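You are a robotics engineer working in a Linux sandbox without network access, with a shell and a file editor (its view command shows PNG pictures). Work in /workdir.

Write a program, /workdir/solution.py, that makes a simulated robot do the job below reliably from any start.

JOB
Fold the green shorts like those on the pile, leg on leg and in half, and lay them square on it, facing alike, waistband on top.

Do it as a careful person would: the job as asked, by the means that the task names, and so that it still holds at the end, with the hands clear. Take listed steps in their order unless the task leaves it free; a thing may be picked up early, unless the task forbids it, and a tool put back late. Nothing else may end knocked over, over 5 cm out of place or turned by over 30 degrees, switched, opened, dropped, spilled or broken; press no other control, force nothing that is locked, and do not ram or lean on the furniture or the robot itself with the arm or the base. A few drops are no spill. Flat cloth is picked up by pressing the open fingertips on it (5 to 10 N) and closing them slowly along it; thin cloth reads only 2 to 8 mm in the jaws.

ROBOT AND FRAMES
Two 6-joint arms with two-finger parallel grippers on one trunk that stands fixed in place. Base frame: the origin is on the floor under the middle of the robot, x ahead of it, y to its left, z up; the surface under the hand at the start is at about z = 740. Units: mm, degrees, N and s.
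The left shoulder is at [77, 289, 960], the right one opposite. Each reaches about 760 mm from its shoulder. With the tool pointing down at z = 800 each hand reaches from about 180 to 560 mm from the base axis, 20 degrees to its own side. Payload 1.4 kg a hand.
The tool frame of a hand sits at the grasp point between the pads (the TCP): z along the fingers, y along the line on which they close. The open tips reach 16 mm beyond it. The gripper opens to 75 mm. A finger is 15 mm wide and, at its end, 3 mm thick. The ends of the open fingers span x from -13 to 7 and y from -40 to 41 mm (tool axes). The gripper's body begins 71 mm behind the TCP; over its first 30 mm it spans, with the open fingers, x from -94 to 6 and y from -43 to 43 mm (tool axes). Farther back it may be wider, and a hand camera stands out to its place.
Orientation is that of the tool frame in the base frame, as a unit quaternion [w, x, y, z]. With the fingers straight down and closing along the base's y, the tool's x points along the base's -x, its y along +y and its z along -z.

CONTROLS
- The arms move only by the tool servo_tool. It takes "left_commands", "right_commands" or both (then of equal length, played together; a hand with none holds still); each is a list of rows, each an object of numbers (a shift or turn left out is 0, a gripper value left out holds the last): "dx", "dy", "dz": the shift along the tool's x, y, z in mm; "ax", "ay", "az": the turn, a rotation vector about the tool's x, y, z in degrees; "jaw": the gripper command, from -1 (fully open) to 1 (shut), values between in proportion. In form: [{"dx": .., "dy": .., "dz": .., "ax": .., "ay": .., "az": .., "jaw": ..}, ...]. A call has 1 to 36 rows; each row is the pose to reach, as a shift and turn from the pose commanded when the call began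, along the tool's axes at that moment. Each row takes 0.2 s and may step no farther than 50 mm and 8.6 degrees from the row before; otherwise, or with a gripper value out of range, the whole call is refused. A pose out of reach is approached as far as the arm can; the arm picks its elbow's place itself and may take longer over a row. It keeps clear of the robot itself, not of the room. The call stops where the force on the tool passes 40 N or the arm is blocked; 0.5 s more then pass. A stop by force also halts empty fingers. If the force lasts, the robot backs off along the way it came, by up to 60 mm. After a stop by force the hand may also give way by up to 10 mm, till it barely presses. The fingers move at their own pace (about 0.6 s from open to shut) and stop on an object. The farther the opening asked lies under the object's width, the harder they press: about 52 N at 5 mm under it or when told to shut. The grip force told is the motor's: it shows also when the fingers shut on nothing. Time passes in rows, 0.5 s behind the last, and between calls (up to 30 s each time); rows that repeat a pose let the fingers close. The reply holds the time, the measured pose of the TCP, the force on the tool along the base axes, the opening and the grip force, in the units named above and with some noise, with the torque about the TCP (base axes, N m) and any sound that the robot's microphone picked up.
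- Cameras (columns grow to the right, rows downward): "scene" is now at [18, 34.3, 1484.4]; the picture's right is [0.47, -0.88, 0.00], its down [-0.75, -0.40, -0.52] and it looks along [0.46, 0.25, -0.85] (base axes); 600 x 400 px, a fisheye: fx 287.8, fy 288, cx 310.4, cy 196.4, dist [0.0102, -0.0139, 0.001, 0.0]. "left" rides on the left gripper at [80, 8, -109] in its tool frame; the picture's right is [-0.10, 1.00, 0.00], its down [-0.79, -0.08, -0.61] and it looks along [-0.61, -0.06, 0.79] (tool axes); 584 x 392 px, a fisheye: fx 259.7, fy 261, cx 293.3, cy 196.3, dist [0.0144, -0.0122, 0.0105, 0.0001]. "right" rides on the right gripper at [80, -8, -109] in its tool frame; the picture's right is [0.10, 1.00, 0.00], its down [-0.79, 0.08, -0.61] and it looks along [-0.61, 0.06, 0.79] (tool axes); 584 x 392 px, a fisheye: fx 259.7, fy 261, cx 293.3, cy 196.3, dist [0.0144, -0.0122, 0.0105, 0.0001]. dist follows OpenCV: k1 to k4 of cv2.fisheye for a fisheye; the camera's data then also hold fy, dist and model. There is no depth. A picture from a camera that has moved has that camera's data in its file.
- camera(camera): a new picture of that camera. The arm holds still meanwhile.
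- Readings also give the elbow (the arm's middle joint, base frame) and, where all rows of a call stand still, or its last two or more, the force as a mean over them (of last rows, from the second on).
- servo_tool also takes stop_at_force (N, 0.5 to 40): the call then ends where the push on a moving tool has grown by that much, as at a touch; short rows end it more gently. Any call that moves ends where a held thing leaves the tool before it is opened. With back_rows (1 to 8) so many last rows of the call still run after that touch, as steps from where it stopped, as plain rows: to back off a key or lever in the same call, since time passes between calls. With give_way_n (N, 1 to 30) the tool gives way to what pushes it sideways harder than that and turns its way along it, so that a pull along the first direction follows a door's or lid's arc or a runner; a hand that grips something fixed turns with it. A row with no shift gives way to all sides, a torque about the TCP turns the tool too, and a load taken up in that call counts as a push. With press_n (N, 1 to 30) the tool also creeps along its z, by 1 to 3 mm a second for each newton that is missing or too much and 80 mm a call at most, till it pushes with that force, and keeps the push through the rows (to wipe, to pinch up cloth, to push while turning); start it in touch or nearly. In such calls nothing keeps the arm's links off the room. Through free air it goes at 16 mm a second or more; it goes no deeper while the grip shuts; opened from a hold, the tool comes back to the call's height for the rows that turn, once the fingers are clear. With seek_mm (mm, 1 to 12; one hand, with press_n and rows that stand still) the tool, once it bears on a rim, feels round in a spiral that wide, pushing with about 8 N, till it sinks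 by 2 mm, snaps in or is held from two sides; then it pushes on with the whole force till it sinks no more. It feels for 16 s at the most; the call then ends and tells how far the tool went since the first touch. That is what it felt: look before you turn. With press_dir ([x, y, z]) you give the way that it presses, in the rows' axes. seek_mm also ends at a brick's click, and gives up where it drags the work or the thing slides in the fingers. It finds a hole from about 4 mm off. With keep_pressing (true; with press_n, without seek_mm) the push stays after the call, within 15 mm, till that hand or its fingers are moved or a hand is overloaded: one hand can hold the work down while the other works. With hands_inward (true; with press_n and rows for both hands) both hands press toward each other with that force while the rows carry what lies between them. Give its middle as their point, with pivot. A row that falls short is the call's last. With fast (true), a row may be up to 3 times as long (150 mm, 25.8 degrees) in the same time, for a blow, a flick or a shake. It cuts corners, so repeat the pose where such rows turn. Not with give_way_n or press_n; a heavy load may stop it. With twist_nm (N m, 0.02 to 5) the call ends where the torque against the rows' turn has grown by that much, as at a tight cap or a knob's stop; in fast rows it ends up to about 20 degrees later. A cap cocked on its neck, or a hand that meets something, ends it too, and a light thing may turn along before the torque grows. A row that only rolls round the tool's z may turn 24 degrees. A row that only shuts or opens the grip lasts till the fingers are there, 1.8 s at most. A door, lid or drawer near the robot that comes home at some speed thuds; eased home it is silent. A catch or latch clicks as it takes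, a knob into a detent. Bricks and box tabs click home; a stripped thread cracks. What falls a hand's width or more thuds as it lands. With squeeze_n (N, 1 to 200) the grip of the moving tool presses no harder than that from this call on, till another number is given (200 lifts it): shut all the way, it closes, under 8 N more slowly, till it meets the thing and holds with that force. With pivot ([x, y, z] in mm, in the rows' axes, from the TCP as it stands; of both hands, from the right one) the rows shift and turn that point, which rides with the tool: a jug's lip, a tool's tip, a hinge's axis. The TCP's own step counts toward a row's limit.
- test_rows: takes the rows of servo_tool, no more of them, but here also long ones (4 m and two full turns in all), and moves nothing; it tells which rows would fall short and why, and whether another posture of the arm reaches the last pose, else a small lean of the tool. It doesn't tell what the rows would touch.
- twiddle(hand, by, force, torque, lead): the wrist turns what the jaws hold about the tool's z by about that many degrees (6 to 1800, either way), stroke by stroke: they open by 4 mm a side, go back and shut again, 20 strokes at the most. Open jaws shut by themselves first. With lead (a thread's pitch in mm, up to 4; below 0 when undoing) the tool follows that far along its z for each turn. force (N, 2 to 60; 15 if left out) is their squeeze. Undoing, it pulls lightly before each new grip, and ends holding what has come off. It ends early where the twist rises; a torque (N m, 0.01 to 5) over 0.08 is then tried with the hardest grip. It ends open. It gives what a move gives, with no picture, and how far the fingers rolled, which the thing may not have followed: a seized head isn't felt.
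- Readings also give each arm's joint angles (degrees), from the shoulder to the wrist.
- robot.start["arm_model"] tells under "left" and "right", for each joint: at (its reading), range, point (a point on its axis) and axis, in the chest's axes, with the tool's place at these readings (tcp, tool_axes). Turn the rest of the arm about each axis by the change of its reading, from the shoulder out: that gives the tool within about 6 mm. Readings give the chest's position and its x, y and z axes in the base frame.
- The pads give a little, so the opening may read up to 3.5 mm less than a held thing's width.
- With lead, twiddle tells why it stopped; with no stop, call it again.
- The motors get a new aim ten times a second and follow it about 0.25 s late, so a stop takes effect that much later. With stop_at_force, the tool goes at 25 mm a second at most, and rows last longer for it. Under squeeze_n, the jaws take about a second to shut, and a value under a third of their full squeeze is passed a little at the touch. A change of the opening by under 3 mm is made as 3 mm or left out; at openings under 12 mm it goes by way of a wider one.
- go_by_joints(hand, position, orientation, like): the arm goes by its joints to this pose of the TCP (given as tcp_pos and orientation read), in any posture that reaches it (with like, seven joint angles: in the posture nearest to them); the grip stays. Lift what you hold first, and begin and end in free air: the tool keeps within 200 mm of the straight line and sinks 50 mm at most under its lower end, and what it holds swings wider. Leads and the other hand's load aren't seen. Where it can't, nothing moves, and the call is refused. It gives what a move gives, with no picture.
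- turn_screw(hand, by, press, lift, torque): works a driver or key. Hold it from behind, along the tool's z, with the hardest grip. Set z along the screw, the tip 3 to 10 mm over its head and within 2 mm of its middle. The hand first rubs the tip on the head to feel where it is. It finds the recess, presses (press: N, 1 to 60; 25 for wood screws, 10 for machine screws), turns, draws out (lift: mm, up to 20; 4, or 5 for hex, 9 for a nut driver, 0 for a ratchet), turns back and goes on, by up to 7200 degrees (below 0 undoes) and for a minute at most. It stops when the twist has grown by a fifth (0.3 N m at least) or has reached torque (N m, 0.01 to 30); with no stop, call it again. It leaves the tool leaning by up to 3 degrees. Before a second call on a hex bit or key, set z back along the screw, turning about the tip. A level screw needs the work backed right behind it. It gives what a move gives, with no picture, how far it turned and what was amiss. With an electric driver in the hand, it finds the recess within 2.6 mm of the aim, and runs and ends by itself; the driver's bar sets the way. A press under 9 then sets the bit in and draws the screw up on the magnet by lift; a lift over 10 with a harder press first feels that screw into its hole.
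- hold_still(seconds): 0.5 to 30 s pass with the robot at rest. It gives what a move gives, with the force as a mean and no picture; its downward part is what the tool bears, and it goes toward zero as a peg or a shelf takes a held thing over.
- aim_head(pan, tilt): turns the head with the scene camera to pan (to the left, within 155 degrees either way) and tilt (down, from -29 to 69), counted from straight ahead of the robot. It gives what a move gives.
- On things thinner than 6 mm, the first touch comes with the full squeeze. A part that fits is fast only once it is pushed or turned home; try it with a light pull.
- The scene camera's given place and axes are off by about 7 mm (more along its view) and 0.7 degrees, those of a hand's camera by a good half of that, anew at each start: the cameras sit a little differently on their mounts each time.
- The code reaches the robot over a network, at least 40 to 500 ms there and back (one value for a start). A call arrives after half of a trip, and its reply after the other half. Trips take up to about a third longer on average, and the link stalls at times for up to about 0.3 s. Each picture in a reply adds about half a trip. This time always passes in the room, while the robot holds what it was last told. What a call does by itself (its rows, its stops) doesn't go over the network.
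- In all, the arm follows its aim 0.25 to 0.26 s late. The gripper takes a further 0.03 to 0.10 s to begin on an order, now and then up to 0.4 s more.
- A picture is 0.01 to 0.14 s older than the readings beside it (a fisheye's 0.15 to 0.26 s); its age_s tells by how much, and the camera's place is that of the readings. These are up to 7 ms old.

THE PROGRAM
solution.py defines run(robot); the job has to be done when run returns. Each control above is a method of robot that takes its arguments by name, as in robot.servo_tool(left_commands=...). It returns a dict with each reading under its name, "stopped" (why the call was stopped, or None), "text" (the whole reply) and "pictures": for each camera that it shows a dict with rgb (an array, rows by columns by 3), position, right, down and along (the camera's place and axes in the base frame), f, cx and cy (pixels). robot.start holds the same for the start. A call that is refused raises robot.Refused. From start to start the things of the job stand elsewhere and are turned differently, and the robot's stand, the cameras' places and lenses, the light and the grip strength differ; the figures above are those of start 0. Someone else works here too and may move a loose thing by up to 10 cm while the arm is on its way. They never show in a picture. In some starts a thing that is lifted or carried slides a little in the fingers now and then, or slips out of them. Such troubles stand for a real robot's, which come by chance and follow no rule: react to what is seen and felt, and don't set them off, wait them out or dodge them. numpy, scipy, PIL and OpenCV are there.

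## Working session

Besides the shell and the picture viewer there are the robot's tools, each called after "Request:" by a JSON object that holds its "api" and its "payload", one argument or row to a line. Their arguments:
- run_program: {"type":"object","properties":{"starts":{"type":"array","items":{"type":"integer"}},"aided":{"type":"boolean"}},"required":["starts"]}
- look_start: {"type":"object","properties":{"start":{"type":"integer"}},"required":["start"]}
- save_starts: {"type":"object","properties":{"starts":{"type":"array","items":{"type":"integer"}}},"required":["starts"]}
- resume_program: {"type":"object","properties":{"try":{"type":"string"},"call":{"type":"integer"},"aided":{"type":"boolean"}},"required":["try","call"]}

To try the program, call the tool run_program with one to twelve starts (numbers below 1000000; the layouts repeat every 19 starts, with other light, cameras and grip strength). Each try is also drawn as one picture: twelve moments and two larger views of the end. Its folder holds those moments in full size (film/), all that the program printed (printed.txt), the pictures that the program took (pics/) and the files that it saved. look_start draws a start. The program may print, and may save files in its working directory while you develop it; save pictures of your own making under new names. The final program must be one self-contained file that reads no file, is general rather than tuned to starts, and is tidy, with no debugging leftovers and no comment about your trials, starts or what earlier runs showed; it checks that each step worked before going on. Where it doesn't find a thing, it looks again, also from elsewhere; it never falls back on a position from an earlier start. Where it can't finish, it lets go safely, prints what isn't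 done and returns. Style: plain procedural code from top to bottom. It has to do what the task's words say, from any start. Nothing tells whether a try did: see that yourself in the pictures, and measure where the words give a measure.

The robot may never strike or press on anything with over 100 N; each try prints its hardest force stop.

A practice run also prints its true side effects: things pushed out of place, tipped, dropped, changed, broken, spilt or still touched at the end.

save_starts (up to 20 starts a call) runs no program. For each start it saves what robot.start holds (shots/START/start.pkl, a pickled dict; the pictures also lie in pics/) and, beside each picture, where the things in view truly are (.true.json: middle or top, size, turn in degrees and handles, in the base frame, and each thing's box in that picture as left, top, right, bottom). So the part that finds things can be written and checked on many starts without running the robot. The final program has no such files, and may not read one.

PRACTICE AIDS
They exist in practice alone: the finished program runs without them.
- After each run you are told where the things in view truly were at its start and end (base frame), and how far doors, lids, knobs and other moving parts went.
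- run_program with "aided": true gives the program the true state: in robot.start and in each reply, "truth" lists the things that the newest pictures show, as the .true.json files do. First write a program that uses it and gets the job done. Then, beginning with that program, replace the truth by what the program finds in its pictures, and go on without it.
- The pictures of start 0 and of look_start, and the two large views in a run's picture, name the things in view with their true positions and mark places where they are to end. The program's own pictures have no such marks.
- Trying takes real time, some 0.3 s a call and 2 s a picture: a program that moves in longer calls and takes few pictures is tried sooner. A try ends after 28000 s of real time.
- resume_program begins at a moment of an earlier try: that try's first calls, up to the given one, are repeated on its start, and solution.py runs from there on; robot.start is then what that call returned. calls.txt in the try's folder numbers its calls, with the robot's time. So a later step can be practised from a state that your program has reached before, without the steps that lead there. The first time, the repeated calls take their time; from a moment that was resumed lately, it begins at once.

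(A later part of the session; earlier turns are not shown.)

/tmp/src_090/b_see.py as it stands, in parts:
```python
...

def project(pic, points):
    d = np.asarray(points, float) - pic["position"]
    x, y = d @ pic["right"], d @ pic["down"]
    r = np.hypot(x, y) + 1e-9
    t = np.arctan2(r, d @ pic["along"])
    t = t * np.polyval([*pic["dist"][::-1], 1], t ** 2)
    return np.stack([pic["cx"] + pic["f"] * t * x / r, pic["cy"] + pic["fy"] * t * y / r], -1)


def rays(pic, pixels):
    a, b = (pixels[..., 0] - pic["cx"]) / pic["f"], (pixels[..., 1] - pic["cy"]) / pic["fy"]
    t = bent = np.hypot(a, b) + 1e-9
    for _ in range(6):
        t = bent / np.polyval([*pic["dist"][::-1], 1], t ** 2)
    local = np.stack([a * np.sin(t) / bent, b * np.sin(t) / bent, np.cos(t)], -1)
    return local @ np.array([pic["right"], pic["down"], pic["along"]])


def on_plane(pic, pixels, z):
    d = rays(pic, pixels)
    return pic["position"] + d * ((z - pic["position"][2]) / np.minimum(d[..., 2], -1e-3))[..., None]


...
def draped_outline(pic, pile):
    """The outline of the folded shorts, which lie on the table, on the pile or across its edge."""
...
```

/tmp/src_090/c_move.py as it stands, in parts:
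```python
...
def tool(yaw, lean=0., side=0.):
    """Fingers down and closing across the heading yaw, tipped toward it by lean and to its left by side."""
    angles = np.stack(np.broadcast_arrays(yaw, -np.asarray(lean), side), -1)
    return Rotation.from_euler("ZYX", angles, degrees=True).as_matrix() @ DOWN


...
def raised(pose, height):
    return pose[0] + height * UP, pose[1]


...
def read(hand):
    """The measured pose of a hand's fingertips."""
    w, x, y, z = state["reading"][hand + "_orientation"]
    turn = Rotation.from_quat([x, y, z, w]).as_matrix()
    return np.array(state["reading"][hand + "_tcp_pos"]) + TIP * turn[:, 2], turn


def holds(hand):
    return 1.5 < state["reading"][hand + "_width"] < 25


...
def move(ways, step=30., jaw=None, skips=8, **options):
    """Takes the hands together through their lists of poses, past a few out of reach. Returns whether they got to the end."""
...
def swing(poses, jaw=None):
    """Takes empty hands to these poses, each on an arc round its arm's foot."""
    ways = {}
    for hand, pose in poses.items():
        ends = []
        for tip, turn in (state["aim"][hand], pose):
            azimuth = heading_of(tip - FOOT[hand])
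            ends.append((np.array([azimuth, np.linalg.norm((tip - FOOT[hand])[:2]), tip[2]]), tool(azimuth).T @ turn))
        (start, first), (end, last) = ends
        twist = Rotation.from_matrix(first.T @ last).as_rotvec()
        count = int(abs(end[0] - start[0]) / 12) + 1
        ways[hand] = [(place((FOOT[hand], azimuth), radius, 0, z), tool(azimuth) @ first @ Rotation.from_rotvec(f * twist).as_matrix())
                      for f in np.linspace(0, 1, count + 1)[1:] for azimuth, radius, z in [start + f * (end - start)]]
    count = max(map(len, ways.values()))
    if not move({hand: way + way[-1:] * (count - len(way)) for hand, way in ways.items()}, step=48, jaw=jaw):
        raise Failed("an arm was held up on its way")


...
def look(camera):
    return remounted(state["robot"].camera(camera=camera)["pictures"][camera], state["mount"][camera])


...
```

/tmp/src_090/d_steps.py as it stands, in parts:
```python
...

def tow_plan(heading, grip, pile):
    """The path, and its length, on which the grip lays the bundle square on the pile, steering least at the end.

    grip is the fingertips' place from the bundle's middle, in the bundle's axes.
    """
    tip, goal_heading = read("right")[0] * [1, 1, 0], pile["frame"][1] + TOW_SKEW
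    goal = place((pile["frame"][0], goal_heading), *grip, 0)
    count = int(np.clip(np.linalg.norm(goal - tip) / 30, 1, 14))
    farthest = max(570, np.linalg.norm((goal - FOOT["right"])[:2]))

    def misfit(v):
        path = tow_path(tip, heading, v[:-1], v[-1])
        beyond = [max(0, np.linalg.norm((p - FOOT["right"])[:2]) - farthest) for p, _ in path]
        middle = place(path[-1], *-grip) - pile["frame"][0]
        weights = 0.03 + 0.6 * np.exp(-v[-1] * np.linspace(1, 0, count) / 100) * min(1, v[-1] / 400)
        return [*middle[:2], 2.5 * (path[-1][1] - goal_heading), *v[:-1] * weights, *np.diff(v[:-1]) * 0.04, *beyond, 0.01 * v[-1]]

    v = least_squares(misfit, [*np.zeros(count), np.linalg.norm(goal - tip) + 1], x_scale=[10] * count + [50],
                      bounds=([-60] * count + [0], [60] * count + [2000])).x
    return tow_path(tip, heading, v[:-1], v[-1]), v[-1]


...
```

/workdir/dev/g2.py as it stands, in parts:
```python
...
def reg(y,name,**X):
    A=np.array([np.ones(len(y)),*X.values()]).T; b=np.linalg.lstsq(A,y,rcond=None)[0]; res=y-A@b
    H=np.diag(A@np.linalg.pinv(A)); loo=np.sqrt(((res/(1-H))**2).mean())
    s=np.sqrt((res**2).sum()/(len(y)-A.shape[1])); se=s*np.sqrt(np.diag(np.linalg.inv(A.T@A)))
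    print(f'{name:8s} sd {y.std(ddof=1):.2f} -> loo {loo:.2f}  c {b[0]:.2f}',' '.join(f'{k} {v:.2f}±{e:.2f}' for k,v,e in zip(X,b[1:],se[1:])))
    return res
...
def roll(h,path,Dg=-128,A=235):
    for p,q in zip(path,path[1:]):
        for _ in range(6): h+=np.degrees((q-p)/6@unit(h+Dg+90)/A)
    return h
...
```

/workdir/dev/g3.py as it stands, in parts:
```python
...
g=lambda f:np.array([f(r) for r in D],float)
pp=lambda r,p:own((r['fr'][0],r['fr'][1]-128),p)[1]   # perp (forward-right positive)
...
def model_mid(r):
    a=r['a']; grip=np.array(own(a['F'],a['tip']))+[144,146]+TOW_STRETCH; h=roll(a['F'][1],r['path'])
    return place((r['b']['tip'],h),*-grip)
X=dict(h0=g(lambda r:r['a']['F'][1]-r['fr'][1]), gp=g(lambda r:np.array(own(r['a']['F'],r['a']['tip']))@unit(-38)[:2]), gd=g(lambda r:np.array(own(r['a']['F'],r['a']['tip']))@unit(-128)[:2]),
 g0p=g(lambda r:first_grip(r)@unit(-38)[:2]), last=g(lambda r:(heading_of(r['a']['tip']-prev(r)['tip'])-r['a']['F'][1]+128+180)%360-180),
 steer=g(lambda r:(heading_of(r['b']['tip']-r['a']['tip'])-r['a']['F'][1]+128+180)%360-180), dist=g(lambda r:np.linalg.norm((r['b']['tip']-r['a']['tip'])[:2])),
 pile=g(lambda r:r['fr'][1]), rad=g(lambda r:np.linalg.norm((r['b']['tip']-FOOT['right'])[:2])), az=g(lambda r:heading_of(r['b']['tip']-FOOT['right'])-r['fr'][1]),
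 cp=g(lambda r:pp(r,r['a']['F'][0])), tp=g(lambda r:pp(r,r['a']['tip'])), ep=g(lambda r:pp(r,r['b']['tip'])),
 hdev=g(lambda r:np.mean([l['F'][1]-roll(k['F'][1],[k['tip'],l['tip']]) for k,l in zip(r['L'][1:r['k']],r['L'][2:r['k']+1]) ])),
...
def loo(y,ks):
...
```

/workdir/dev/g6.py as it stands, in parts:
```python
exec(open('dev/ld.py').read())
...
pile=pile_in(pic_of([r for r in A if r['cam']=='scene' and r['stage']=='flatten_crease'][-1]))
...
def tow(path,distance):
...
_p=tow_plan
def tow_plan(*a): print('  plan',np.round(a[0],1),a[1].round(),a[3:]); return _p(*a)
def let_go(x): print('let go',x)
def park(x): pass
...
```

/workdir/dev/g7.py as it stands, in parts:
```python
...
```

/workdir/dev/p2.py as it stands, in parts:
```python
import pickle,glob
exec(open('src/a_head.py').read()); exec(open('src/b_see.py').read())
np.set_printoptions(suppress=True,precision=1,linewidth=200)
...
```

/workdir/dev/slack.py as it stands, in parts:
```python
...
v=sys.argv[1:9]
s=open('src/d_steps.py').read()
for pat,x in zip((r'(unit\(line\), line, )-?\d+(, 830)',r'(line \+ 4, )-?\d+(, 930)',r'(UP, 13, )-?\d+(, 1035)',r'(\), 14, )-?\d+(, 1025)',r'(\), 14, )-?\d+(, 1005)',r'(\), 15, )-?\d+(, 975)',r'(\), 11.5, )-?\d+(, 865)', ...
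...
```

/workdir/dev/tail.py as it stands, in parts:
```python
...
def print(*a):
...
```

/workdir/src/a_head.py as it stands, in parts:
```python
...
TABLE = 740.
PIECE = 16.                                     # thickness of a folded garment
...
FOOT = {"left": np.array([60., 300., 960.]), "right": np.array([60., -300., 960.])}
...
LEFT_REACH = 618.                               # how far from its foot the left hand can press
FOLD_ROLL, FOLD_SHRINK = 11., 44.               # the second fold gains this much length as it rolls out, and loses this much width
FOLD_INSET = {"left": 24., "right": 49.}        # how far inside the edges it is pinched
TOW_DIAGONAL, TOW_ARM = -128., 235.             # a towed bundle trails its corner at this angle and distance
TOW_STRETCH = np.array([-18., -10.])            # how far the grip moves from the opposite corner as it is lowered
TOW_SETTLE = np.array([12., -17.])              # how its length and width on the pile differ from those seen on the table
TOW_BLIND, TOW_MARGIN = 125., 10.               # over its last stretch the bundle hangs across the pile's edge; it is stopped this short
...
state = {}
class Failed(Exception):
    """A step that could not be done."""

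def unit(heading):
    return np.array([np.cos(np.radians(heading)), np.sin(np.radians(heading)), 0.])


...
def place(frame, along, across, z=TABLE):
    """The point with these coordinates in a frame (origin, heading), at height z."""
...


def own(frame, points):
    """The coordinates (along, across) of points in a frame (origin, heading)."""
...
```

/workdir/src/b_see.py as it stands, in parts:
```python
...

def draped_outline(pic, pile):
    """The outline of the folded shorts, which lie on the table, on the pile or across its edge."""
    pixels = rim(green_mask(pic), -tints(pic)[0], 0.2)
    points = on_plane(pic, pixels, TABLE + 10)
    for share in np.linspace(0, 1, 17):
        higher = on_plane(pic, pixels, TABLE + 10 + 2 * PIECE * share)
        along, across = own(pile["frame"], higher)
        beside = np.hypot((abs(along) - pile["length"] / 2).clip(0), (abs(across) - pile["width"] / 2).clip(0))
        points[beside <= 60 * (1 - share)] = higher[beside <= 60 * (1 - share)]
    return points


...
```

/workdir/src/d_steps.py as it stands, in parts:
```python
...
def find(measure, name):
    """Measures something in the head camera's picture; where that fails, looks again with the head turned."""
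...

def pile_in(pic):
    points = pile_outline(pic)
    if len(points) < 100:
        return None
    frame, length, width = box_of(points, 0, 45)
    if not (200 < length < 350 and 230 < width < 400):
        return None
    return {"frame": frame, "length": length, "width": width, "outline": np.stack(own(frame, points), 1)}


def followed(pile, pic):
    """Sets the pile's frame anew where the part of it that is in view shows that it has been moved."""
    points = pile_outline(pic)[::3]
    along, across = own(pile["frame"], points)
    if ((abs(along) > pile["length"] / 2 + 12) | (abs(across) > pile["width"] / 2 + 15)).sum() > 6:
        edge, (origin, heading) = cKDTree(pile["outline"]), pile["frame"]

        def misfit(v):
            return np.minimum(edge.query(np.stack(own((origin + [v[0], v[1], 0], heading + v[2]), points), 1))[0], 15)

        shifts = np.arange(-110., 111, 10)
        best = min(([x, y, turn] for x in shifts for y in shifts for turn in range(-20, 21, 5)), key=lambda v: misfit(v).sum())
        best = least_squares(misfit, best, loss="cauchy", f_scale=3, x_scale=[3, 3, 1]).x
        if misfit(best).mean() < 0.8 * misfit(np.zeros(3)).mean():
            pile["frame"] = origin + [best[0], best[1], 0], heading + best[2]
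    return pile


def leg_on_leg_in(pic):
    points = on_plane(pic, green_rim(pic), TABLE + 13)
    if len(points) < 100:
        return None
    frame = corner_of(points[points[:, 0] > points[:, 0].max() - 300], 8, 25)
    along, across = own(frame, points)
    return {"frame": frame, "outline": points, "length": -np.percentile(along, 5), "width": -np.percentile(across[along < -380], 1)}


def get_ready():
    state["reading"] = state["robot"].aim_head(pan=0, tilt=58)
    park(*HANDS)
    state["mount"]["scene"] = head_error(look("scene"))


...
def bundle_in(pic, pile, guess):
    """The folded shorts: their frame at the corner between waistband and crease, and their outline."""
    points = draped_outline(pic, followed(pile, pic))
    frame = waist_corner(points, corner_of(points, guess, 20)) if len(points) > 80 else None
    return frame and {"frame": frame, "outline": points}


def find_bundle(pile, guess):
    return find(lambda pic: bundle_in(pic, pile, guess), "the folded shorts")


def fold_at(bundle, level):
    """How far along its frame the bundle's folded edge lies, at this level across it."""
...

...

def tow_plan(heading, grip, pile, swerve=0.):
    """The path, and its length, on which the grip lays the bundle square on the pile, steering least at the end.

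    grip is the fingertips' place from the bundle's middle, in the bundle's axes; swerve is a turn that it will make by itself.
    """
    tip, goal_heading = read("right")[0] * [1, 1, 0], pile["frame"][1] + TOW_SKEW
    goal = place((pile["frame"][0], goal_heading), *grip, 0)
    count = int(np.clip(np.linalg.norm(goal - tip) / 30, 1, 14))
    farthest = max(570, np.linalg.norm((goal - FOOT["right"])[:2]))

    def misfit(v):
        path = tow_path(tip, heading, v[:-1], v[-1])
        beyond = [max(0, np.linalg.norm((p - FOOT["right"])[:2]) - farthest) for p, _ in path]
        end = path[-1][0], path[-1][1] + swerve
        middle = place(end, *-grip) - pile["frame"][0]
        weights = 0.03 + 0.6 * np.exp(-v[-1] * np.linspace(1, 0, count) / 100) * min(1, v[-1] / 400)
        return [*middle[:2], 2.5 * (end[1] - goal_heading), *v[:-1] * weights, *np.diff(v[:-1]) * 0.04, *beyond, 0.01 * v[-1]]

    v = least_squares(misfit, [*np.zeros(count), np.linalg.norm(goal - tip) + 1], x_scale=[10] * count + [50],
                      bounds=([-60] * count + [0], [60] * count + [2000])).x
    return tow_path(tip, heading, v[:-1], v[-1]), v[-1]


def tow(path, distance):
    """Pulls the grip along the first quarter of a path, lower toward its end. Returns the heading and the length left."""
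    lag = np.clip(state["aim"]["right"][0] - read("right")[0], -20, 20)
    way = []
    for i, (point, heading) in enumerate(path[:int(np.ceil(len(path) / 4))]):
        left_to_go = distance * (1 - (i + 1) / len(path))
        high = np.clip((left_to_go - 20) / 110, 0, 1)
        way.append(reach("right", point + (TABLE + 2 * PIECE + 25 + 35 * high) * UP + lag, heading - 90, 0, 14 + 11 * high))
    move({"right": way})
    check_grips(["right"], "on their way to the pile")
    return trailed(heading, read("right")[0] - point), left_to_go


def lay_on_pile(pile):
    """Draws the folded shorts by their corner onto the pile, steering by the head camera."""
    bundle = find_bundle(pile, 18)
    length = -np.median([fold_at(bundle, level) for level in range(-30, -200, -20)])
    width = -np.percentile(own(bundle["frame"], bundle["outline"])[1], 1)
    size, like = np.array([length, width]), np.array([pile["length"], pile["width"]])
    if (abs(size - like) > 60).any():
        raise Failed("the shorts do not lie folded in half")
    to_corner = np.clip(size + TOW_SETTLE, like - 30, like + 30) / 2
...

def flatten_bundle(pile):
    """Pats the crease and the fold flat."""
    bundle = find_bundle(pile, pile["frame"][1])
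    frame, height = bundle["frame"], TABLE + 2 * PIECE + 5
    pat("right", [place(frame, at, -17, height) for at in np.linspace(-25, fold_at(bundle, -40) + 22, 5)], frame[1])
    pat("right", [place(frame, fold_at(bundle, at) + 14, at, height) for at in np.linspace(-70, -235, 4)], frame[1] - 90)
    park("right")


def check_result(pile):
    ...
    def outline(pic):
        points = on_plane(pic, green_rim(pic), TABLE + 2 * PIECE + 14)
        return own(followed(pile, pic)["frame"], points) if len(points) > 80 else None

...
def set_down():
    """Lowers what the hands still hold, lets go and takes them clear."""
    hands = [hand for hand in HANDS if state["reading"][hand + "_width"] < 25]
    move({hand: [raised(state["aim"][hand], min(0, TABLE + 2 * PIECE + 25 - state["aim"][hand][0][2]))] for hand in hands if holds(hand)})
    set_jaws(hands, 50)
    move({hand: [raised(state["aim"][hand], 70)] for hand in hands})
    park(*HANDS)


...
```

```bash
cd /workdir; cat > dev/g10.py <<'E'
import sys; sys.argv.append('x')
exec(open('dev/g3.py').read().split("if __name__")[0])
def rigid(l): return place((l['Q'][4],l['tw']),-137,-145,0)
def boxc(r,l):
    a,c=own(r['fr'],l['Q']); return place(r['fr'],(a[2:5].max()+a[5:].min())/2,(c.max()+c.min())/2,0)
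X['far']=np.maximum(X['rad']-560,0)
X['w1']=g(lambda r:-np.percentile(own(r['L'][0]['F'],r['L'][0]['P'])[1],1))
for k in ('ep','tp','cp'): X.pop(k)
Y=dict(rigid=g(lambda r:pp(r,rigid(r['b']))-pp(r,model_mid(r))), box=g(lambda r:pp(r,boxc(r,r['e']))-pp(r,model_mid(r))), cen=g(lambda r:pp(r,r['e']['mid'])-pp(r,model_mid(r))),h=g(lambda r:r['e']['tw']-roll(r['a']['F'][1],r['path'])))
for name,y in Y.items():
    print('==',name,y.mean().round(1),y.std().round(1))
    for n in (1,2,3,4):
        for ks in sorted(itertools.combinations(X,n),key=lambda ks:loo(y,ks))[:2]: reg(y,name,**{k:X[k] for k in ks})
    reg(y,name,**{k:X[k] for k in ('last','hlast','far')}); reg(y,name,**{k:X[k] for k in ('last','hlast','far','gp')}); reg(y,name,**{k:X[k] for k in ('last','hlast','far','gp','w1')})
for r in D:
    print(f"{r['d']:13s}",np.round(own(r['fr'],boxc(r,r['e']))),np.round(own(r['fr'],rigid(r['e']))),np.round(own(r['fr'],r['e']['mid'])),round(r['e']['tw']-r['fr'][1],1))
E
python3 dev/g10.py
```

```text
== rigid 7.7 9.2
rigid    sd 9.32 -> loo 7.74  c 14.09 last 0.29±0.06
rigid    sd 9.32 -> loo 8.20  c -17.83 rad 0.05±0.01
rigid    sd 9.32 -> loo 6.25  c 13.05 last 0.47±0.06 hlast -3.33±0.69
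rigid    sd 9.32 -> loo 7.26  c 11.62 last 0.23±0.06 far 0.11±0.05
rigid    sd 9.32 -> loo 5.89  c -35.62 gd 0.14±0.06 last 0.45±0.06 hlast -3.42±0.64
rigid    sd 9.32 -> loo 5.98  c 11.53 last 0.41±0.07 hlast -3.01±0.69 far 0.08±0.04
rigid    sd 9.32 -> loo 5.70  c -67.07 gd 0.23±0.06 last 0.48±0.06 hdev -1.55±0.69 hlast -2.37±0.77
rigid    sd 9.32 -> loo 5.79  c -46.81 gd 0.17±0.06 last 0.39±0.07 steer 0.14±0.08 hlast -3.31±0.63
rigid    sd 9.32 -> loo 5.98  c 11.53 last 0.41±0.07 hlast -3.01±0.69 far 0.08±0.04
rigid    sd 9.32 -> loo 6.06  c 17.18 last 0.38±0.08 hlast -2.77±0.73 far 0.09±0.04 gp 0.14±0.14
rigid    sd 9.32 -> loo 6.02  c -39.41 last 0.38±0.08 hlast -2.60±0.74 far 0.10±0.04 gp 0.18±0.15 w1 0.19±0.14
== box 5.7 9.8
box      sd 9.90 -> loo 8.46  c 3.57 far 0.21±0.05
box      sd 9.90 -> loo 8.99  c 11.14 last 0.25±0.07
box      sd 9.90 -> loo 6.83  c 32.96 gp 0.66±0.15 far 0.26±0.04
box      sd 9.90 -> loo 7.49  c 10.00 last 0.44±0.08 hlast -3.62±0.84
box      sd 9.90 -> loo 6.68  c 29.58 gp 0.66±0.14 hdev -0.94±0.51 far 0.29±0.04
box      sd 9.90 -> loo 6.76  c 31.46 gp 0.65±0.14 hlast -0.84±0.62 far 0.26±0.04
box      sd 9.90 -> loo 6.20  c 25.27 gp 0.44±0.15 last 0.23±0.08 hlast -2.32±0.76 far 0.19±0.04
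box      sd 9.90 -> loo 6.27  c 24.02 gp 0.49±0.14 last 0.18±0.07 hdev -1.72±0.56 far 0.25±0.04
box      sd 9.90 -> loo 6.88  c 7.38 last 0.34±0.08 hlast -3.09±0.78 far 0.13±0.04
box      sd 9.90 -> loo 6.20  c 25.27 last 0.23±0.08 hlast -2.32±0.76 far 0.19±0.04 gp 0.44±0.15
box      sd 9.90 -> loo 6.23  c -30.34 last 0.24±0.08 hlast -2.14±0.77 far 0.19±0.04 gp 0.48±0.15 w1 0.18±0.15
== cen -17.6 8.8
cen      sd 8.95 -> loo 7.62  c -19.64 far 0.20±0.04
cen      sd 8.95 -> loo 7.97  c -42.53 rad 0.05±0.01
cen      sd 8.95 -> loo 5.56  c 10.44 gp 0.67±0.12 far 0.24±0.03
cen      sd 8.95 -> loo 6.37  c -13.80 last 0.42±0.06 hlast -3.59±0.71
cen      sd 8.95 -> loo 5.38  c 7.33 gp 0.67±0.11 hdev -0.87±0.41 far 0.27±0.03
cen      sd 8.95 -> loo 5.39  c 8.77 gp 0.66±0.11 hlast -0.93±0.49 far 0.24±0.03
cen      sd 8.95 -> loo 4.71  c -19.68 gp 0.63±0.10 rad 0.05±0.01 hdev -1.76±0.43 far 0.18±0.04
cen      sd 8.95 -> loo 4.80  c 3.21 gp 0.47±0.12 last 0.21±0.06 hlast -2.26±0.58 far 0.18±0.03
cen      sd 8.95 -> loo 5.84  c -16.18 last 0.33±0.06 hlast -3.10±0.66 far 0.12±0.04
cen      sd 8.95 -> loo 4.80  c 3.21 last 0.21±0.06 hlast -2.26±0.58 far 0.18±0.03 gp 0.47±0.12
cen      sd 8.95 -> loo 4.91  c -11.67 last 0.21±0.06 hlast -2.22±0.60 far 0.18±0.03 gp 0.48±0.12 w1 0.05±0.12
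== h -0.6 2.3
h        sd 2.32 -> loo 2.08  c -1.59 hlast -0.67±0.19
h        sd 2.32 -> loo 2.09  c -1.91 last -0.06±0.02
h        sd 2.32 -> loo 2.05  c -2.04 last -0.04±0.02 hlast -0.43±0.23
h        sd 2.32 -> loo 2.08  c -21.48 hlast -0.61±0.20 w1 0.06±0.05
h        sd 2.32 -> loo 2.06  c -17.81 last -0.03±0.02 hlast -0.40±0.23 w1 0.05±0.05
h        sd 2.32 -> loo 2.07  c -5.31 last -0.06±0.03 az -0.04±0.03 hlast -0.52±0.24
h        sd 2.32 -> loo 2.05  c -4.60 gp 0.05±0.05 last -0.08±0.04 az -0.06±0.04 hlast -0.50±0.24
h        sd 2.32 -> loo 2.06  c -9.63 last -0.07±0.03 pile -0.09±0.07 az -0.12±0.07 hlast -0.54±0.24
h        sd 2.32 -> loo 2.15  c -2.21 last -0.04±0.02 hlast -0.40±0.24 far 0.01±0.01
h        sd 2.32 -> loo 2.16  c -0.84 last -0.05±0.03 hlast -0.34±0.25 far 0.01±0.01 gp 0.03±0.05
h        sd 2.32 -> loo 2.16  c -18.76 last -0.05±0.03 hlast -0.29±0.26 far 0.01±0.01 gp 0.05±0.05 w1 0.06±0.05
086_start10   [ 5. -3.] [ 12. -14.] [-13.  14.] 2.2
086_start13   [1. 1.] [3. 4.] [-19.  17.] 2.2
086_start3    [ 0. -3.] [-2. -2.] [-16.  13.] -0.3
086_start9    [-10. -11.] [ -6. -10.] [-34.   3.] 4.1
088_start114  [-8.  2.] [ -1. -12.] [-29.  15.] 5.5
088_start118  [ 1. -4.] [-3. -2.] [-19.  14.] 2.1
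088_start119  [-21.   5.] [-30.   1.] [-43.  17.] 2.5
088_start121  [-9. -5.] [-7. -0.] [-27.  12.] 2.8
088_start122  [-15.  11.] [-18.  10.] [-31.  22.] 6.1
088_start125  [-20.  -9.] [-16.   2.] [-37.   9.] 2.0
089_start126  [ 3. -2.] [6. 8.] [-13.  14.] 1.6
089_start128  [-0. -6.] [9. 1.] [-10.  19.] 3.9
089_start129  [-1. 10.] [-8.  6.] [-23.  24.] 0.7
089_start130  [ 4. 17.] [ 3. 13.] [-12.  25.] 1.8
089_start131  [12.  3.] [10. -1.] [ 1. 22.] 0.9
089_start132  [-6. -2.] [3. 6.] [-14.  20.] 2.0
090_start133  [12. -9.] [ 9. -9.] [0. 7.] -0.1
090_start134  [-3.  6.] [-14.  -8.] [-19.  18.] 3.4
090_start135  [ 16. -15.] [20. -9.] [2. 4.] 2.9
090_start136  [ 15. -11.] [  5. -10.] [-6.  8.] -1.0
090_start137  [-7.  8.] [-14.   5.] [-28.  19.] 3.7
090_start139  [-4. 13.] [-10.  18.] [-17.  27.] 3.3
090_start141  [-1. -4.] [-1. -1.] [-18.  14.] 5.3
090_start142  [ 32. -21.] [ 35. -29.] [13. -2.] 7.7
090_start143  [ 10. -16.] [ 12. -10.] [-5.  3.] -0.5
090_start147  [  6. -13.] [6. 0.] [-9.  7.] -0.0
090_start149  [ 1. -0.] [-2. 12.] [-16.  22.] -1.5
090_start150  [  4. -13.] [ 4. -6.] [-7.  6.] -0.7
093_start157  [-2.  7.] [-12.   9.] [-23.  21.] 0.1
093_start159  [-2. -8.] [-4. -4.] [-20.  14.] -1.0
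093_start161  [ 14. -15.] [14. -9.] [-4.  2.] 1.5
093_start162  [ 2. -2.] [  6. -13.] [-17.  15.] 5.0
093_start163  [ 4. -5.] [ 1. -5.] [-14.  11.] -1.2
093_start164  [-19.  -3.] [-17.  18.] [-27.  20.] -0.2
093_start165  [ 6. -1.] [-1.  7.] [-11.  20.] 3.5
093_start166  [ 10. -11.] [ 9. -3.] [-7.  8.] -1.2
093_start167  [2. 1.] [-4.  7.] [-14.  18.] -0.2
093_start168  [-6. 22.] [-10.  19.] [-19.  31.] 3.1
093_start170  [-1.  8.] [-3. 10.] [-18.  23.] 4.6
093_start180  [11. -5.] [ 4. -5.] [-7.  7.] 3.0
```

```bash
cd /workdir; cat > dev/g11.py <<'E'
import sys; sys.argv.append('x')
exec(open('dev/g10.py').read().split("Y=dict(rigid")[0])
def size(r):
    B=dict(frame=r['L'][0]['F'],outline=r['L'][0]['P'])
    return np.array([-np.median([fold_at(B, level) for level in range(-30, -200, -20)]),-np.percentile(own(B['frame'],B['outline'])[1],1)])
def grip(r): 
    like=np.array([r['pile']['length'],r['pile']['width']]); return np.array(own(r['a']['F'],r['a']['tip']))+np.clip(size(r)+TOW_SETTLE,like-30,like+30)/2
def model_mid(r): return place((r['b']['tip'],roll(r['a']['F'][1],r['path'])),*-(grip(r)+TOW_STRETCH))
X['gp']=g(lambda r:grip(r)@unit(-38)[:2]); X['l1']=g(lambda r:size(r)[0])
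Y=dict(box=g(lambda r:pp(r,boxc(r,r['e']))-pp(r,model_mid(r))), cen=g(lambda r:pp(r,r['e']['mid'])-pp(r,model_mid(r))))
Y['both']=(Y['box']+Y['cen'])/2
for name,y in Y.items():
    print('==',name,y.mean().round(1),y.std().round(1))
    for n in (2,3,4):
        for ks in sorted(itertools.combinations(X,n),key=lambda ks:loo(y,ks))[:2]: reg(y,name,**{k:X[k] for k in ks})
    print()
    reg(y,name,**{k:X[k] for k in ('last','hlast','far')}); reg(y,name,**{k:X[k] for k in ('last','hlast','far','gp')})
print({k:(X[k][X['far']<30].mean().round(1),X[k].std().round(1)) for k in ('last','hlast','far','gp','l1','w1')})
print('box resid mean near',Y['box'][X['far']<30].mean(), 'model mid perp vs true pile',[round(pp(r,model_mid(r))) for r in D[-12:]])
print('final diag box',[round(dg(r,boxc(r,r['e']))) for r in D[-12:]],'perp',[round(pp(r,boxc(r,r['e']))) for r in D[-12:]])
E
python3 dev/g11.py
```

```text
== box 0.0 11.2
box      sd 11.35 -> loo 6.93  c 18.77 gp 0.78±0.13 far 0.27±0.04
box      sd 11.35 -> loo 8.44  c -12.30 gp 0.65±0.15 rad 0.06±0.01
box      sd 11.35 -> loo 6.45  c -100.89 gp 0.68±0.12 far 0.24±0.04 l1 0.44±0.15
box      sd 11.35 -> loo 6.75  c -232.14 g0p 1.07±0.21 far 0.20±0.04 l1 1.08±0.17
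box      sd 11.35 -> loo 6.01  c -155.89 gp 0.46±0.15 g0p 0.59±0.24 far 0.23±0.04 l1 0.75±0.19
box      sd 11.35 -> loo 6.23  c -111.02 gp 0.70±0.12 hdev -0.98±0.47 far 0.27±0.04 l1 0.47±0.14

box      sd 11.35 -> loo 7.99  c 3.12 last 0.41±0.09 hlast -2.99±0.91 far 0.14±0.05
box      sd 11.35 -> loo 6.59  c 16.16 last 0.22±0.09 hlast -1.99±0.79 far 0.21±0.05 gp 0.60±0.14
== cen -23.3 10.2
cen      sd 10.36 -> loo 5.64  c -4.80 gp 0.76±0.11 far 0.25±0.03
cen      sd 10.36 -> loo 7.02  c -35.12 gp 0.64±0.13 rad 0.06±0.01
cen      sd 10.36 -> loo 5.57  c -7.03 gp 0.78±0.10 hdev -0.76±0.43 far 0.28±0.04
cen      sd 10.36 -> loo 5.60  c -5.67 gp 0.77±0.10 hlast -0.79±0.51 far 0.26±0.03
cen      sd 10.36 -> loo 5.00  c -33.49 gp 0.73±0.09 rad 0.05±0.01 hdev -1.64±0.46 far 0.19±0.04
cen      sd 10.36 -> loo 5.12  c -28.50 gp 0.73±0.10 rad 0.04±0.01 hlast -1.72±0.56 far 0.15±0.05

cen      sd 10.36 -> loo 6.91  c -20.44 last 0.40±0.08 hlast -3.00±0.78 far 0.13±0.04
cen      sd 10.36 -> loo 5.14  c -7.40 last 0.20±0.07 hlast -2.00±0.62 far 0.20±0.04 gp 0.60±0.11
== both -11.6 10.6
both     sd 10.76 -> loo 6.13  c 6.98 gp 0.77±0.11 far 0.26±0.04
both     sd 10.76 -> loo 7.61  c -23.71 gp 0.64±0.14 rad 0.06±0.01
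both     sd 10.76 -> loo 5.88  c -86.38 gp 0.70±0.11 far 0.24±0.04 l1 0.35±0.14
both     sd 10.76 -> loo 6.06  c 4.65 gp 0.79±0.11 hdev -0.80±0.47 far 0.29±0.04
both     sd 10.76 -> loo 5.44  c -139.48 gp 0.49±0.13 g0p 0.57±0.22 far 0.23±0.03 l1 0.64±0.17
both     sd 10.76 -> loo 5.63  c -20.94 gp 0.74±0.10 rad 0.05±0.02 hdev -1.65±0.52 far 0.20±0.05

both     sd 10.76 -> loo 7.30  c -8.66 last 0.40±0.08 hlast -3.00±0.83 far 0.14±0.05
both     sd 10.76 -> loo 5.68  c 4.38 last 0.21±0.08 hlast -1.99±0.68 far 0.21±0.04 gp 0.60±0.12
{'last': (np.float64(-23.7), np.float64(18.7)), 'hlast': (np.float64(-1.5), np.float64(1.7)), 'far': (np.float64(1.5), np.float64(26.3)), 'gp': (np.float64(-27.3), np.float64(8.4)), 'l1': (np.float64(264.9), np.float64(7.0)), 'w1': (np.float64(314.1), np.float64(6.8))}
box resid mean near -1.865125993017428 model mid perp vs true pile [4, 1, -1, -2, -4, 9, 5, 3, 1, -6, 2, -2]
final diag box [-4, 7, 3, 1, 2, 14, -3, 2, -2, -14, -6, -3] perp [-6, 3, 20, 3, 6, -13, 5, 15, 1, -18, -6, 11]
```

```bash
cd /workdir; cp -r src /tmp/src_093; python3 - <<'E'
import re
p='src/a_head.py'; s=open(p).read()
s=s.replace("FOLD_ROLL, FOLD_SHRINK = 11., 44.","FOLD_ROLL, FOLD_SHRINK = 11., 47.")
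s=re.sub(r"TOW_SWERVE = .*\n","TOW_ASIDE, TOW_RELAX = -23.5, 0.77              # the grip settles this far beside the diagonal, by this share\nTOW_UPRIGHT, TOW_LEAN = 560., 0.26              # beyond this reach the hand leans out and pushes the bundle aside, by this share\n",s)
open(p,'w').write(s)
p='src/d_steps.py'; s=open(p).read()
s=s.replace("def tow_plan(heading, grip, pile, swerve=0.):","def tow_plan(heading, grip, pile):")
s=s.replace("in the bundle's axes; swerve is a turn that it will make by itself.","in the bundle's axes.")
s=s.replace("""        end = path[-1][0], path[-1][1] + swerve
        middle = place(end, *-grip) - pile["frame"][0]
""","""        middle = place(path[-1], *-grip) - pile["frame"][0]
""").replace("2.5 * (end[1] - goal_heading)","2.5 * (path[-1][1] - goal_heading)")
s=s.replace('read("right")[0], -20, 20)','read("right")[0], [-32, -32, -24], 32)')
s=s.replace("draped_outline(pic, followed(pile, pic))","draped_outline(pic, pile)")
s=s.replace('''def find_bundle(pile, guess):
    return find(lambda pic: bundle_in(pic, pile, guess), "the folded shorts")
''','''def find_bundle(pile, guess, follow=False):
    """Looks for the folded shorts; with follow, also for whether the pile has been moved."""
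    return find(lambda pic: bundle_in(pic, followed(pile, pic) if follow else pile, guess), "the folded shorts")
''')
s=s.replace('''    if ((abs(along) > pile["length"] / 2 + 12) | (abs(across) > pile["width"] / 2 + 15)).sum() > 6:''',
'''    outside = (abs(along) > pile["length"] / 2 + 12) | (abs(across) > pile["width"] / 2 + 15)
    if len(points) > 35 and outside.sum() > 6:''')
s=s.replace('own(followed(pile, pic)["frame"], points)','own(pile["frame"], points)')
a=s.index("def lay_on_pile("); b=s.index("def flatten_bundle(")
s=s[:a]+'''def settled(grip, pile):
    """Where a grip seen on the way will lie from the bundle's middle at the end of the blind stretch."""
    aside = unit(TOW_DIAGONAL + 90)[:2]
    beyond = max(0, np.linalg.norm((place(pile["frame"], -110, -110) - FOOT["right"])[:2]) - TOW_UPRIGHT)
    shift = TOW_RELAX * (TOW_ASIDE - grip @ aside) - TOW_LEAN * beyond
    return grip + TOW_STRETCH + shift * aside - TOW_MARGIN * unit(TOW_DIAGONAL)[:2]


def lay_on_pile(pile):
    """Draws the folded shorts by their corner onto the pile, steering by the head camera."""
    bundle = find_bundle(pile, 18, follow=True)
    length = -np.median([fold_at(bundle, level) for level in range(-30, -200, -20)])
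    width = -np.percentile(own(bundle["frame"], bundle["outline"])[1], 1)
    size, like = np.array([length, width]), np.array([pile["length"], pile["width"]])
    if (abs(size - like) > 60).any():
        raise Failed("the shorts do not lie folded in half")
    to_corner = np.clip(size + TOW_SETTLE, like - 30, like + 30) / 2

    def held(bundle):
        return bundle["frame"][1], own(bundle["frame"], read("right")[0]) + to_corner

    heading, grip = held(bundle)
    for _ in range(20):
        heading, left_to_go = tow(*tow_plan(heading, settled(grip, pile), pile))
        if left_to_go < 1:
            break
        if left_to_go > TOW_BLIND:
            heading, grip = held(find_bundle(pile, heading, follow=True))
    for _ in range(3):
        path, distance = tow_plan(*held(find_bundle(pile, heading)), pile)
        if distance < 5:
            break
        heading, _ = tow(path, distance)
    let_go({"right": 22 * unit(heading + 180)})
    park("right")


'''+s[b:]
open(p,'w').write(s)
E
python3 dev/build.py y4; python3 dev/g6.py; python3 dev/g7.py 093 | cut -c1-120
cat > dev/g12.py <<'E'
# finishing pulls: what they did to the box centre and heading
import sys; sys.argv.append('x')
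exec(open('dev/g10.py').read().split("Y=dict(rigid")[0])
for r in D[-24:]:
    L=r['L'][r['k']+1:]+r['looks'][len(r['L']):]
    print(f"{r['d']:13s}",' | '.join(f"{np.round(own(r['fr'],l['mid']))} {l['tw']-r['fr'][1]:4.1f} s{l['F'][1]-r['fr'][1]:4.1f}" for l in L))
E
python3 dev/g12.py
```

```text
  plan 23.4 [-136.  -84.] ()
tow 731 [ 327. -863.    0.] 28.9 left 522
  plan 23.3 [-136.  -84.] ()
tow 731 [ 327. -863.    0.] 28.9 left 522
  plan 45.2 [-134.  -84.] ()
tow 523 [ 329. -862.    0.] 28.9 left 374
  plan 45.3 [-133.  -83.] ()
tow 394 [ 328. -860.    0.] 28.5 left 296
  plan 37.2 [-139.  -89.] ()
tow 316 [ 325. -867.    0.] 28.0 left 211
  plan 29.4 [-145.  -97.] ()
tow 233 [ 323. -877.    0.] 27.3 left 166
  plan 25.6 [-143.  -96.] ()
tow 182 [ 324. -875.    0.] 26.0 left 109
  plan 37.5 [-143.  -96.] ()
tow 21 [ 345. -893.    0.] 33.1 left 0
  plan 27.8 [-139. -115.] ()
tow 12 [ 352. -895.    0.] 25.2 left 0
  plan 27.6 [-139. -116.] ()
tow 12 [ 352. -895.    0.] 25.1 left 0
  plan 27.8 [-139. -115.] ()
tow 12 [ 352. -895.    0.] 25.3 left 0
let go {'right': array([-19.5, -10.3,   0. ])}
093_start157 1443/0 2272/0 2735/0 2993/0 3344/0 3404/0 2471/0 607/0 450/0 325/0 90/0
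093_start159 1886/0 3074/0 3133/0 4093/0 3301/0 2034/0 415/0 279/0 227/0 120/0
093_start161 0/0 1390/0 1380/0 1562/0 1286/0 1079/0 332/0 561/0 485/0 431/0
093_start162 85/0 1768/0 1914/0 1916/0 1901/0 1417/0 77/0 0/0 217/0 154/0
093_start163 381/0 2220/0 1820/0 2196/0 2641/0 2505/0 2100/0 437/0 516/0 373/0 346/0
093_start164 1882/0 2771/0 2259/0 3130/0 3358/0 2822/0 287/11 154/0 0/0 90/10
093_start165 3114/0 3334/0 3788/0 4422/0 4772/0 4234/0 892/0 743/0 560/0 238/0
093_start166 2062/0 2785/0 2819/0 3729/0 3778/0 2350/0 1208/24 1195/11 738/0 753/21
093_start167 1055/0 2815/0 2963/0 2520/0 2119/0 102/0 175/0 111/0 0/0
093_start168 425/0 1969/0 2284/0 2733/0 2060/0 1640/0 328/0 215/0 221/0 0/0
093_start170 2465/0 3041/0 3124/0 4372/0 3333/0 2001/0 565/0 494/0 357/0 69/0
093_start180 0/0 1583/0 1466/0 1493/0 1367/0 1203/0 288/0 383/0 372/0 274/0
090_start133  [ 8. 17.]  0.7 s 0.9 | [1. 7.]  0.4 s 1.9 | [1. 7.]  0.4 s 1.7 | [0. 7.] -0.1 s 1.9
090_start134  [ 0. 31.]  4.6 s 6.7 | [-13.  16.]  2.8 s 4.3 | [-13.  16.]  3.1 s 4.4 | [-19.  18.]  3.4 s 5.3
090_start135  [13. 22.] -0.7 s-2.1 | [10. 13.]  0.5 s-1.1 | [4. 2.]  2.3 s 2.7 | [2. 4.]  2.9 s 3.4
090_start136  [ 9. 26.]  0.8 s 2.3 | [ 3. 16.]  0.8 s 3.8 | [-6.  6.] -0.4 s 4.6 | [-6.  8.] -1.0 s 4.1
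090_start137  [-12.  31.]  5.7 s 8.3 | [-26.  17.]  4.3 s 6.8 | [-27.  17.]  4.3 s 6.8 | [-28.  19.]  3.7 s 6.9
090_start139  [-8. 35.]  2.9 s 5.8 | [-14.  26.]  4.1 s 6.3 | [-15.  26.]  4.1 s 6.9 | [-17.  27.]  3.3 s 5.8
090_start141  [-0. 29.]  7.7 s 7.4 | [-15.  13.]  5.3 s 5.0 | [-16.  13.]  5.3 s 5.4 | [-18.  14.]  5.3 s 5.9
090_start142  [15.  5.]  1.5 s 1.4 | [12. -0.]  1.7 s 1.6 | [10. -5.]  1.5 s 1.3 | [13. -2.]  7.7 s 3.2
090_start143  [ 2. 13.] -0.1 s 1.6 | [-4.  3.] -0.1 s 1.9 | [-5.  3.] -0.1 s 2.5 | [-5.  3.] -0.5 s 2.3
090_start147  [ 0. 16.]  0.6 s 1.6 | [-7.  5.]  0.9 s 3.0 | [-8.  6.]  0.9 s 2.8 | [-9.  7.] -0.0 s 2.6
090_start149  [-11.  21.]  1.0 s 2.7 | [-13.  19.]  1.2 s 2.5 | [-16.  22.] -1.5 s 1.6
090_start150  [ 2. 15.]  0.9 s 1.7 | [-4.  6.]  1.8 s 3.3 | [-4.  7.]  1.8 s 3.1 | [-7.  6.] -0.7 s 2.4
093_start157  [-10.  30.]  0.8 s 4.7 | [-19.  19.]  1.1 s 5.9 | [-20.  20.]  1.2 s 5.7 | [-23.  21.]  0.1 s 5.7
093_start159  [-7. 23.]  2.1 s 5.2 | [-19.  13.] -0.1 s 1.9 | [-19.  13.]  0.2 s 1.8 | [-20.  14.] -1.0 s 2.1
093_start161  [ 0. 10.]  2.3 s 4.8 | [-2.  3.]  1.6 s 4.3 | [-4.  1.]  1.5 s 4.2 | [-4.  2.]  1.5 s 3.6
093_start162  [-8. 25.]  6.3 s 5.9 | [-13.  17.]  5.3 s 4.6 | [-16.  14.]  4.5 s 3.8 | [-17.  15.]  5.0 s 3.8
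093_start163  [-2. 25.]  0.0 s 2.2 | [-12.  10.]  0.3 s 3.8 | [-12.   9.]  0.3 s 3.9 | [-14.  11.] -1.2 s 4.1
093_start164  [-18.  23.]  0.4 s 2.4 | [-19.  22.]  1.0 s 3.1 | [-24.  18.]  1.7 s 3.6 | [-27.  20.] -0.2 s 3.8
093_start165  [-2. 28.]  3.1 s 3.9 | [-9. 19.]  2.7 s 2.8 | [-10.  19.]  3.1 s 2.8 | [-11.  20.]  3.5 s 4.5
093_start166  [ 1. 19.] -0.0 s 0.9 | [-6.  6.] -0.3 s 1.4 | [-7.  6.] -0.3 s 0.9 | [-7.  8.] -1.2 s 1.3
093_start167  [-8. 22.]  1.0 s 2.8 | [-13.  16.]  1.0 s 2.7 | [-14.  15.]  1.0 s 2.7 | [-14.  18.] -0.2 s 2.5
093_start168  [-6. 46.]  6.5 s 5.9 | [-14.  33.]  5.4 s 4.1 | [-16.  30.]  5.2 s 4.5 | [-19.  31.]  3.1 s 4.4
093_start170  [-5. 34.]  6.5 s 7.5 | [-16.  20.]  4.5 s 5.5 | [-16.  21.]  4.8 s 5.5 | [-18.  23.]  4.6 s 5.9
093_start180  [-2.  9.]  4.1 s 4.5 | [-5.  5.]  3.2 s 3.8 | [-5.  5.]  3.7 s 3.8 | [-7.  7.]  3.0 s 3.3
```

```bash
cd /workdir; python3 - <<'E'
p='src/d_steps.py'; s=open(p).read()
s=s.replace('''    along, across = own(frame, points)
    return {"frame": frame, "outline": points, "length": -np.percentile(along, 5), "width": -np.percentile(across[along < -380], 1)}
''','''    along, across = own(frame, points)
    if not (along < -380).any():
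        return None
    return {"frame": frame, "outline": points, "length": -np.percentile(along, 5), "width": -np.percentile(across[along < -380], 1)}
''')
open(p,'w').write(s)
E
python3 dev/build.py final; awk 'length>135{print FILENAME": "FNR": "length}' solution.py; python3 -m pyflakes solution.py 2>&1 | head; sed -n 1,48p solution.py; wc solution.py
python3 - <<'E'
import ast,re
src=open('/workdir/solution.py').read(); t=ast.parse(src)
names=[n.name for n in t.body if isinstance(n,ast.FunctionDef)]+[x.id for n in t.body if isinstance(n,ast.Assign) for tt in n.targets for x in ast.walk(tt) if isinstance(x,ast.Name)]
print('used once:',[n for n in names if len(re.findall(r'\b'+n+r'\b',src))<2])
print('no docstring:',[n.name for n in t.body if isinstance(n,ast.FunctionDef) and not ast.get_docstring(n)])
E
```

```text
solution.py: 38: 137
solution.py: 314: 140
solution.py: 466: 137
solution.py: 763: 138
solution.py: 969: 138
python3.13: No module named pyflakes
"""Folds the green shorts leg on leg and in half, and lays them square on the pile.

Lengths are in mm and angles in degrees, in the base frame. A garment's own frame has
"along" toward its waistband and "across" to the left of that.
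"""
import contextlib
import re

import cv2
import numpy as np
from scipy.ndimage import gaussian_filter1d, map_coordinates
from scipy.optimize import least_squares
from scipy.spatial import cKDTree
from scipy.spatial.transform import Rotation
from scipy.stats import theilslopes

HANDS = ("left", "right")
UP = np.array([0., 0., 1.])
DOWN = np.diag([-1., 1., -1.])
TABLE = 740.
PIECE = 16.                                     # thickness of a folded garment
BULGE = 7.                                      # how much wider than the pile's top a garment on it looks, at each edge
TIP = 16.                                       # from the grasp point to the fingertips
PLATE = {"front": 154., "back": -70., "side": 401., "top": 900.}   # the robot's own base plate
FOOT = {"left": np.array([60., 300., 960.]), "right": np.array([60., -300., 960.])}
JOINT_RANGE = np.array([[-140, 165], [-80, 112], [36, 168], [-82, 82], [20, 160], [-112, 112]], float)
JOINT_STIFFNESS = np.array([80, 80, 80, 10, 10, 10]) * 1000.       # N mm per radian
HEM_GRIP, WAIST_GRIP = 52., 55.                 # how far inside the hem and the waist the centre line is pinched
TOP_LEG_LEAD = 4.                               # the upper leg lands farther out; the pinch is set toward it by this much
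CRIMP = 200.                                    # how far below the waist the centre seam is crimped
HEM_X, TUG = 255., 35.                          # the held hems are drawn back to this x, and by this much at least
LEFT_REACH = 618.                               # how far from its foot the left hand can press
FOLD_ROLL, FOLD_SHRINK = 11., 47.               # the second fold gains this much length as it rolls out, and loses this much width
FOLD_INSET = {"left": 24., "right": 49.}        # how far inside the edges it is pinched
TOW_DIAGONAL, TOW_ARM = -128., 235.             # a towed bundle trails its corner at this angle and distance
TOW_STRETCH = np.array([-18., -10.])            # how far the grip moves from the opposite corner as it is lowered
TOW_SETTLE = np.array([12., -17.])              # how its length and width on the pile differ from those seen on the table
TOW_BLIND, TOW_MARGIN = 125., 10.               # over its last stretch the bundle hangs across the pile's edge; it is stopped this short
TOW_ASIDE, TOW_RELAX = -23.5, 0.77              # the grip settles this far beside the diagonal, by this share
TOW_UPRIGHT, TOW_LEAN = 560., 0.26              # beyond this reach the hand leans out and pushes the bundle aside, by this share
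TOW_SKEW = 2.3                                  # the waistband and crease are turned this much against the bundle as a whole

state = {}


class Failed(Exception):
    """A step that could not be done."""

  991  6531 49260 solution.py
used once: []
no docstring: ['unit', 'heading_of', 'project', 'rays', 'on_plane', 'sample', 'green_mask', 'green_rim', 'pile_outline', 'raised', 'holds', 'set_jaws', 'look', 'lift_off', 'pile_in', 'leg_on_leg_in', 'get_ready', 'check_grips', 'run']
```

```bash
cd /workdir; sed -n '38p;314p;466p;763p;969p' solution.py; python3 - <<'E'
def sub(p,pairs):
    s=open(p).read()
    for a,b in pairs:
        assert s.count(a)==1,(a,s.count(a))
        s=s.replace(a,b)
    open(p,'w').write(s)
sub('src/a_head.py',[
("# over its last stretch the bundle hangs across the pile's edge; it is stopped this short","# the last stretch, across the pile's edge, is towed unseen and ends this short"),
("def unit(heading):\n",'def unit(heading):\n    """The level unit vector with this heading."""\n'),
("state = {}\n","state = {}                                      # the robot, its last reading, the commanded poses and the cameras' mounts\n")])
sub('src/b_see.py',[
("def project(pic, points):\n",'def project(pic, points):\n    """The pixels at which a fisheye picture shows these points."""\n'),
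("def rays(pic, pixels):\n",'def rays(pic, pixels):\n    """The directions in which these pixels look."""\n'),
("def on_plane(pic, pixels, z):\n",'def on_plane(pic, pixels, z):\n    """The points at height z that these pixels show."""\n'),
])
sub('src/c_move.py',[
("""    if not move({hand: way + way[-1:]""","""    if not move({hand: way + way[-1:]"""),
("def holds(hand):\n",'def holds(hand):\n    """Whether there is cloth between the shut fingers."""\n'),
("""        ways[hand] = [(place((FOOT[hand], azimuth), radius, 0, z), tool(azimuth) @ first @ Rotation.from_rotvec(f * twist).as_matrix())
                      for f in np.linspace(0, 1, count + 1)[1:] for azimuth, radius, z in [start + f * (end - start)]]
""","""        ways[hand] = []
        for f in np.linspace(0, 1, count + 1)[1:]:
            azimuth, radius, z = start + f * (end - start)
            turn = tool(azimuth) @ first @ Rotation.from_rotvec(f * twist).as_matrix()
            ways[hand].append((place((FOOT[hand], azimuth), radius, 0, z), turn))
""")])
sub('src/d_steps.py',[
("def pile_in(pic):\n",'def pile_in(pic):\n    """The pile\'s top piece: the frame at its middle, its size and its outline in that frame."""\n'),
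("def leg_on_leg_in(pic):\n",'def leg_on_leg_in(pic):\n    """Shorts folded leg on leg: their frame at the corner between waistband and crease, outline and size."""\n'),
("def get_ready():\n",'def get_ready():\n    """Clears the head camera\'s view and finds how that camera sits."""\n'),
("""    move({hand: [raised(state["aim"][hand], min(0, TABLE + 2 * PIECE + 25 - state["aim"][hand][0][2]))] for hand in hands if holds(hand)})
""","""    drop = {hand: min(0, TABLE + 2 * PIECE + 25 - state["aim"][hand][0][2]) for hand in hands if holds(hand)}
    move({hand: [raised(state["aim"][hand], drop[hand])] for hand in drop})
""")])
E
python3 dev/build.py final; awk 'length>135{print FILENAME": "FNR": "length": "$0}' solution.py
```

```text
TOW_BLIND, TOW_MARGIN = 125., 10.               # over its last stretch the bundle hangs across the pile's edge; it is stopped this short
    fit = least_squares(lambda e: np.append((project(remounted(pic, e), expected) - seen) / 0.8, e / [3, 3, 5, 0.3, 0.3, 0.3]), np.zeros(6))
            hand=hand, position=(tip - TIP * turn[:, 2]).tolist(), orientation=np.roll(Rotation.from_matrix(turn).as_quat(), 1).tolist(),
           ((620, 203, 849), 12.5, 12, 865, -35, 15), ((623, 275, 790), 11, 9, 805, -35, 15), ((624, 305, 765), 10, 6, 765, -30, 15)], 25)
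    move({hand: [raised(state["aim"][hand], min(0, TABLE + 2 * PIECE + 25 - state["aim"][hand][0][2]))] for hand in hands if holds(hand)})
solution.py: 318: 140:     fit = least_squares(lambda e: np.append((project(remounted(pic, e), expected) - seen) / 0.8, e / [3, 3, 5, 0.3, 0.3, 0.3]), np.zeros(6))
solution.py: 474: 137:             hand=hand, position=(tip - TIP * turn[:, 2]).tolist(), orientation=np.roll(Rotation.from_matrix(turn).as_quat(), 1).tolist(),
solution.py: 774: 138:            ((620, 203, 849), 12.5, 12, 865, -35, 15), ((623, 275, 790), 11, 9, 805, -35, 15), ((624, 305, 765), 10, 6, 765, -30, 15)], 25)
```

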